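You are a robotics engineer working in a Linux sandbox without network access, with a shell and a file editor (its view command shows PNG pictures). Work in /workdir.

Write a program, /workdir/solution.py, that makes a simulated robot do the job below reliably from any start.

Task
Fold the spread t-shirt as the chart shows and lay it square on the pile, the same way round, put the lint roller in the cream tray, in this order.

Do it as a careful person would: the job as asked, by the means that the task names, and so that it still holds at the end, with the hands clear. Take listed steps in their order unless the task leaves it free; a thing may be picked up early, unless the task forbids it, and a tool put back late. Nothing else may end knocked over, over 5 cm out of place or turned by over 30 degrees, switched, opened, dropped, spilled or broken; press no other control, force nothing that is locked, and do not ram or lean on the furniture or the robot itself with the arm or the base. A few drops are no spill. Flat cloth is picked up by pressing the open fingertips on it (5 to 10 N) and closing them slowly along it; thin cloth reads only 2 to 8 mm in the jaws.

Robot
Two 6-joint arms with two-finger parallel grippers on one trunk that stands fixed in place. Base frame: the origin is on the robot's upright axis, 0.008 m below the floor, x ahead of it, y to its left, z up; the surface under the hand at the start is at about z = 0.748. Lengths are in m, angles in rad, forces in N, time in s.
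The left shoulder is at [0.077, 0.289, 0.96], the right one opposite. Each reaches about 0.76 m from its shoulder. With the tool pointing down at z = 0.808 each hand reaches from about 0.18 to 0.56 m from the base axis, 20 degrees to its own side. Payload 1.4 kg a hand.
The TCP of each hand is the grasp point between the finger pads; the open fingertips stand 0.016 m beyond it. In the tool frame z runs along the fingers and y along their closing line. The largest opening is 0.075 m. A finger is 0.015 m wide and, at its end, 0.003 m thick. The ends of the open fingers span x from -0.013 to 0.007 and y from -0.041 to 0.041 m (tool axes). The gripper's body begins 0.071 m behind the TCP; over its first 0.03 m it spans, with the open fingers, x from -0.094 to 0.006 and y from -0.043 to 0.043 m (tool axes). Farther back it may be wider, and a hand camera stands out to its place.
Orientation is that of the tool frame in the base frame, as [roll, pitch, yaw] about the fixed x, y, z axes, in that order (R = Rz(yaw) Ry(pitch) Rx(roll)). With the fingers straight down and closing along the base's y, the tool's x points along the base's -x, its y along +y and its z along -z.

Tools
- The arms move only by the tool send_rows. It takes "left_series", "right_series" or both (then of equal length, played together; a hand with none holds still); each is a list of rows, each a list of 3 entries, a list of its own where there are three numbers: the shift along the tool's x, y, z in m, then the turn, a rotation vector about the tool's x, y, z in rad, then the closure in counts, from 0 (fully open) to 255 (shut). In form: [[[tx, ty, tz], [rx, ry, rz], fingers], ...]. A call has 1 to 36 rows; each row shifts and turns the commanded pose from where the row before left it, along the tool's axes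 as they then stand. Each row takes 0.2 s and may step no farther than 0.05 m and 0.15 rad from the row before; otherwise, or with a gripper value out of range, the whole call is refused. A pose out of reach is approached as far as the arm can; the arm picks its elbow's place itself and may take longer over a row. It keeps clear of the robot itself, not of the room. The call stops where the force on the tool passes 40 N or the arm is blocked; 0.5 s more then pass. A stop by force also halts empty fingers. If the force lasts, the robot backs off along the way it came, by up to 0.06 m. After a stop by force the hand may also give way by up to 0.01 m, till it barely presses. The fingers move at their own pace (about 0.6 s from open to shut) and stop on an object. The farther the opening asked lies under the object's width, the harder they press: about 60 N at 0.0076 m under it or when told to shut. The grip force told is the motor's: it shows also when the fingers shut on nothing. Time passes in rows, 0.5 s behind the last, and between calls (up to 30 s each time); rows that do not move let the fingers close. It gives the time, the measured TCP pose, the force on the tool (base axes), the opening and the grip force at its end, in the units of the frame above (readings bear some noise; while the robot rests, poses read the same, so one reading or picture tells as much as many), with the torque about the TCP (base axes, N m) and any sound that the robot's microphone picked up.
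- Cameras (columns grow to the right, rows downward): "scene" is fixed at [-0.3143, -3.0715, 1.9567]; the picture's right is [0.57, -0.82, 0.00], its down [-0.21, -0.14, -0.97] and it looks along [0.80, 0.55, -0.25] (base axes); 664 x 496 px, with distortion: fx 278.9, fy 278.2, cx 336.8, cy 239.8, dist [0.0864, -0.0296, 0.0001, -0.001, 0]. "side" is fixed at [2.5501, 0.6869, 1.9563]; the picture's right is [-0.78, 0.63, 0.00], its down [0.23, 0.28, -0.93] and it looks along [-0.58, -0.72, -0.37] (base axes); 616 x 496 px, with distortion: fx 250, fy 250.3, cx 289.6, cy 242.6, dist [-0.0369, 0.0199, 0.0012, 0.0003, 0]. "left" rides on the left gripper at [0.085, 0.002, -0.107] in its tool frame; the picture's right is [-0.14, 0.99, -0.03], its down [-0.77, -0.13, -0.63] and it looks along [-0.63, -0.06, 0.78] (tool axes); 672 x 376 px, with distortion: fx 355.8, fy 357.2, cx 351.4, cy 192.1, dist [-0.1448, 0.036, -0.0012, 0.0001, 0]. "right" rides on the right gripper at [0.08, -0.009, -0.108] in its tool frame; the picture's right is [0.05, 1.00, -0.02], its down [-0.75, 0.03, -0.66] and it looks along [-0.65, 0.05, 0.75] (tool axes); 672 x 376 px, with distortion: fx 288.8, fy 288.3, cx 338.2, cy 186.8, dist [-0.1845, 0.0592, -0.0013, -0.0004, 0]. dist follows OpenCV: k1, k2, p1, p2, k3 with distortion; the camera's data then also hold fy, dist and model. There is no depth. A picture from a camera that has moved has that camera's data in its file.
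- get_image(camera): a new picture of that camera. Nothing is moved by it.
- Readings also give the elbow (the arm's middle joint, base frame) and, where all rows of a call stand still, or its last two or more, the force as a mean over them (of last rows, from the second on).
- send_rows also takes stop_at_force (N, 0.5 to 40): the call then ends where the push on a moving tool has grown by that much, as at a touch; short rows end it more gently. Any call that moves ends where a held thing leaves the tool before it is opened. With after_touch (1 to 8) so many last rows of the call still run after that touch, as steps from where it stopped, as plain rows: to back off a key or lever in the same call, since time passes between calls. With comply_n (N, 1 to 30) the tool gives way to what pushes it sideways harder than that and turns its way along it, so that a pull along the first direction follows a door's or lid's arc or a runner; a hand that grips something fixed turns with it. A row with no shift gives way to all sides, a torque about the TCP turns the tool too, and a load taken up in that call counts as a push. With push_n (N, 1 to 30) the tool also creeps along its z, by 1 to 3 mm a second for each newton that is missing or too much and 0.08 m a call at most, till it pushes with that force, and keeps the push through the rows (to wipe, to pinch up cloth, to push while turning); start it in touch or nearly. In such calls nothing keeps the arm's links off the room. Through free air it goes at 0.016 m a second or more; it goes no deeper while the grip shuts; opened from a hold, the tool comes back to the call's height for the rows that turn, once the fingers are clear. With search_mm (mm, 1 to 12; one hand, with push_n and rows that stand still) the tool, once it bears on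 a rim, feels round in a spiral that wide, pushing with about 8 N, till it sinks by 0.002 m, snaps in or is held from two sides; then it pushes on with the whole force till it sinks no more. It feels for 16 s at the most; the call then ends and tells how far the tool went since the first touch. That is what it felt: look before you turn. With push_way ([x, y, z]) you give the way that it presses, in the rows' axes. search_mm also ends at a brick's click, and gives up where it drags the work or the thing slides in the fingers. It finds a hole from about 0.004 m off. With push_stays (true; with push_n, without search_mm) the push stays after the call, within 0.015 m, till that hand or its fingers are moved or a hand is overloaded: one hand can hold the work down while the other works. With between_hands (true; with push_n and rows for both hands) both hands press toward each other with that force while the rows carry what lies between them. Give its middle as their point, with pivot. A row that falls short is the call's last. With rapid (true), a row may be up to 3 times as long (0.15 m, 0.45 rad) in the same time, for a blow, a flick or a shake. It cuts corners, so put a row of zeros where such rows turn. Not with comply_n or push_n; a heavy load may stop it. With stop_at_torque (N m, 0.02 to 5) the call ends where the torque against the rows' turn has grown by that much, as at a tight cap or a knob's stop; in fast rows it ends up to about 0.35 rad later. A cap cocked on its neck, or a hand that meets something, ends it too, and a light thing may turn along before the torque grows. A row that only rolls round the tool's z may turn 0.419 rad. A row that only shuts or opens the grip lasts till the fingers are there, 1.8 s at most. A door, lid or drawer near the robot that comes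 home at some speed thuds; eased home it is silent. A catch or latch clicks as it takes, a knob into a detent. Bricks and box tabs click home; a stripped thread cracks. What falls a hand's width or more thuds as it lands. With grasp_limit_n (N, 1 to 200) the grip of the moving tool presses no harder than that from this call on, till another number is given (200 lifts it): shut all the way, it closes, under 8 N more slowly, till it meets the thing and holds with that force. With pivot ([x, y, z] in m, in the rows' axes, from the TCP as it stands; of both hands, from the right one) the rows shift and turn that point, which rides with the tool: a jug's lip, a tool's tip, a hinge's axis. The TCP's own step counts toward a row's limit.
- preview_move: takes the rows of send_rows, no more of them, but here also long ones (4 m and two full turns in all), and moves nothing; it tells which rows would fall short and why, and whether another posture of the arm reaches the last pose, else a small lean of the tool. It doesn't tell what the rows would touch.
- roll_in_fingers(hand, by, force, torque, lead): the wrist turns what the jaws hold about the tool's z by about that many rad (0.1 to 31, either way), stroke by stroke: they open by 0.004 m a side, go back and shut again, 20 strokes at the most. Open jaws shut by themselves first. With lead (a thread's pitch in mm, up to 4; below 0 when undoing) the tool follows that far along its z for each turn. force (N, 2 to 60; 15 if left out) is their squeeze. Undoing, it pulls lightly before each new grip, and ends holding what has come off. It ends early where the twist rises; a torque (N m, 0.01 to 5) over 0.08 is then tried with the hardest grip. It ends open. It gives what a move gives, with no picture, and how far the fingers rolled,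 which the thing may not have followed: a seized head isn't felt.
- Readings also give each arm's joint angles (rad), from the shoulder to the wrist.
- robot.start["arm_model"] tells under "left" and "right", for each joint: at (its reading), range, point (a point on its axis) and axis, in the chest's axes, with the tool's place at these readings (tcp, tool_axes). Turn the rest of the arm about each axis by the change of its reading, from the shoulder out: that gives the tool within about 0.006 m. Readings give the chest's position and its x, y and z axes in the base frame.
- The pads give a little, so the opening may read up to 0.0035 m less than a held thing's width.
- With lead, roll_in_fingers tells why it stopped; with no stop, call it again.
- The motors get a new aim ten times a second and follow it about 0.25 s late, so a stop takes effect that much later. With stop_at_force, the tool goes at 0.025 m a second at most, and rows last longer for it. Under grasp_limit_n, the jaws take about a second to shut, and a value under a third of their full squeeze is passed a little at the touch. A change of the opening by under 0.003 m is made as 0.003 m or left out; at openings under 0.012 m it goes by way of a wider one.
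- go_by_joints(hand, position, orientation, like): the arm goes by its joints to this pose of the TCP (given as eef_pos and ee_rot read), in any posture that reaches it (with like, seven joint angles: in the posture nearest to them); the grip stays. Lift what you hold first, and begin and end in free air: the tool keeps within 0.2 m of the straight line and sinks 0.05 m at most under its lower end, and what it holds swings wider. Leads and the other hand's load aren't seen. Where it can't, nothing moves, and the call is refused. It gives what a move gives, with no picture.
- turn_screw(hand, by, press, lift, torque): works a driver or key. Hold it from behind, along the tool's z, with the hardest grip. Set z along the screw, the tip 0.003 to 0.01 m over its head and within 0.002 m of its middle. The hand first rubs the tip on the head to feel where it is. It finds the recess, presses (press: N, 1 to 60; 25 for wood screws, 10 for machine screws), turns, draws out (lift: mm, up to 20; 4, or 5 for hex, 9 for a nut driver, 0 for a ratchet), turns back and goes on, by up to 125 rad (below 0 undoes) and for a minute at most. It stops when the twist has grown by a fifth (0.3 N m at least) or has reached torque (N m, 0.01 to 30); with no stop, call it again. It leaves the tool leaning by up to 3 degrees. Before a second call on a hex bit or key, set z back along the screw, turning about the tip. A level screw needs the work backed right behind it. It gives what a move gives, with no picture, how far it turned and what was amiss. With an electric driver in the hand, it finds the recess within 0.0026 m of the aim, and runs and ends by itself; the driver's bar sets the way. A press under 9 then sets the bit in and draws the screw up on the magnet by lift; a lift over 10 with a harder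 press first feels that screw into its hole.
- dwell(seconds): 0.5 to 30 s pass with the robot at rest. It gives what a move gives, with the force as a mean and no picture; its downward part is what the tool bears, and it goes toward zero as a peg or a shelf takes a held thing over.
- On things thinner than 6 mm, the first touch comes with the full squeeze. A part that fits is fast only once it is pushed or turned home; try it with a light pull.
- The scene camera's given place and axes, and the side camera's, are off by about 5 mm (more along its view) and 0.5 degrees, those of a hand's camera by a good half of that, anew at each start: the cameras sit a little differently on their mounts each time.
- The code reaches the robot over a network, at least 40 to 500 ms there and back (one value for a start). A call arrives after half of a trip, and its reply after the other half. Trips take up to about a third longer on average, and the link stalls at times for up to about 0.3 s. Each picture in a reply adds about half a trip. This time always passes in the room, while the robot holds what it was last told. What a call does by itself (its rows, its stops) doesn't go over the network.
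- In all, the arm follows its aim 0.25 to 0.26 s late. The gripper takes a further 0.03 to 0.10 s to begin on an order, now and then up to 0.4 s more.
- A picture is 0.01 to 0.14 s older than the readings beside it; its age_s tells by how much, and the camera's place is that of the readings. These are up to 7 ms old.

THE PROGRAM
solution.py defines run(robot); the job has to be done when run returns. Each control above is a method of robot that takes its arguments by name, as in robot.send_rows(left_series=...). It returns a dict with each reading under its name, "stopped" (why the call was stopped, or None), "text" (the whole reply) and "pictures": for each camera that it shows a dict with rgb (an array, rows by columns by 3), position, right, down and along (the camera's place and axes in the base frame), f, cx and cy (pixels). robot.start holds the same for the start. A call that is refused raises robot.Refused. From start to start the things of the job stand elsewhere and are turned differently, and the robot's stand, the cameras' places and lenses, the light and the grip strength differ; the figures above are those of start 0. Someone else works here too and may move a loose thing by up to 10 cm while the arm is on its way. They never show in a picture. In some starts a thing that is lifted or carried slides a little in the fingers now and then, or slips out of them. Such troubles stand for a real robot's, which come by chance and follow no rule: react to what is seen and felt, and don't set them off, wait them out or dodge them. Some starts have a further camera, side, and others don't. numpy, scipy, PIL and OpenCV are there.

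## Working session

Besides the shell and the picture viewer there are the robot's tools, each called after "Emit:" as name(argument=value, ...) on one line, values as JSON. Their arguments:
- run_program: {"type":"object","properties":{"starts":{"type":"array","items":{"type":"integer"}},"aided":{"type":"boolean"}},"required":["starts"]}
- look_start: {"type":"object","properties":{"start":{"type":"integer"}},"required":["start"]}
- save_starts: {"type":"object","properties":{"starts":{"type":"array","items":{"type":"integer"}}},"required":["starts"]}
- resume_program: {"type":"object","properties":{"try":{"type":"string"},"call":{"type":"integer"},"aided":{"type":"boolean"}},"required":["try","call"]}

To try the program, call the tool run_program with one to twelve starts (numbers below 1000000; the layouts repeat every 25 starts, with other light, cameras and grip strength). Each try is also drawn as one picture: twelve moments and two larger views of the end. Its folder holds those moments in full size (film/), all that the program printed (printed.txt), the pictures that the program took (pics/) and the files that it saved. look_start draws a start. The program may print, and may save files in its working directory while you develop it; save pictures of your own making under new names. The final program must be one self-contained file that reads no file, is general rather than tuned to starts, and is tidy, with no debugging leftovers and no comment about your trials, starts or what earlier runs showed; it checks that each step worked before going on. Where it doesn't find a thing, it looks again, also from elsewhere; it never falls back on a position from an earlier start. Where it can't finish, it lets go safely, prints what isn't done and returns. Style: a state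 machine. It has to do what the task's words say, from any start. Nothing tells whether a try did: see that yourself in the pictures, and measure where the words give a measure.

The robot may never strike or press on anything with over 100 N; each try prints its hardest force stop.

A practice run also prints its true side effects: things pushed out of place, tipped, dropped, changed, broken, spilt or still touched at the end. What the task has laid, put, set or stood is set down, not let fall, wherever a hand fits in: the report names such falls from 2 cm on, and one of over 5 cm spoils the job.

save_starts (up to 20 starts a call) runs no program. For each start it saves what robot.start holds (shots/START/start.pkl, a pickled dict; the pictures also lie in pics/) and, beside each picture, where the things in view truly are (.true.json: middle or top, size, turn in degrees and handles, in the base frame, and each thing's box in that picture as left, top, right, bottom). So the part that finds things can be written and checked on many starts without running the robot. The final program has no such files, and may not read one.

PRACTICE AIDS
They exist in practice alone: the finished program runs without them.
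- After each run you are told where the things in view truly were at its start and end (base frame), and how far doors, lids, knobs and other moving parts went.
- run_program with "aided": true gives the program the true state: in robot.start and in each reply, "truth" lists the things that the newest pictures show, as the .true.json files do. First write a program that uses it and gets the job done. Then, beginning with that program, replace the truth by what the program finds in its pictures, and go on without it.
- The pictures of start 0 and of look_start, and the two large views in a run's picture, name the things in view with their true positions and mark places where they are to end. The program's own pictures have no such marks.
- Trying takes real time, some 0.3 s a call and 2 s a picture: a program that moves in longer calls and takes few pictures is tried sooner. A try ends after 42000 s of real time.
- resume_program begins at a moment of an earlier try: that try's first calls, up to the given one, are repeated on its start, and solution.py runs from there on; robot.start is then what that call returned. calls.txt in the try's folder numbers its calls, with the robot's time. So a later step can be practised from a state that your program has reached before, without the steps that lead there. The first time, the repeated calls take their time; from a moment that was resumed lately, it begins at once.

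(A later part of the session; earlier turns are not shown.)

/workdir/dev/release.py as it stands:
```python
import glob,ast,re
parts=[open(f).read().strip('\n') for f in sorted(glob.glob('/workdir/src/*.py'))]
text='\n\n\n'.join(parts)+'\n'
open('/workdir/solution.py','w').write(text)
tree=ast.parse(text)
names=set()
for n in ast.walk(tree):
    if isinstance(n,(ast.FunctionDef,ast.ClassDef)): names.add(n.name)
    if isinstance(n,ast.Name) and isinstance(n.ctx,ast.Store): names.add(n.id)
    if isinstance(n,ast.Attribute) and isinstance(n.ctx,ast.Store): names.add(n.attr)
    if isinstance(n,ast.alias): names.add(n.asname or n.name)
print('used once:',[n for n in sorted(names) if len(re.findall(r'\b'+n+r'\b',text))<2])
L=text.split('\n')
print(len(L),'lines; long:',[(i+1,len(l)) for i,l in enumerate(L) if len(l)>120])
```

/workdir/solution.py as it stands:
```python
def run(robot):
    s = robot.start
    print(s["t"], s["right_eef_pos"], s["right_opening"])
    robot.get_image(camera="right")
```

```bash
cd /workdir && cp old/solution_055.py solution.py && python3 dev/release.py && cmp solution.py old/solution_055.py && cmp solution.py runs/056_start260/solution.py && echo restored
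```

```text
used once: ['ARMPIT', 'SHOULDER']
1494 lines; long: []
restored
```

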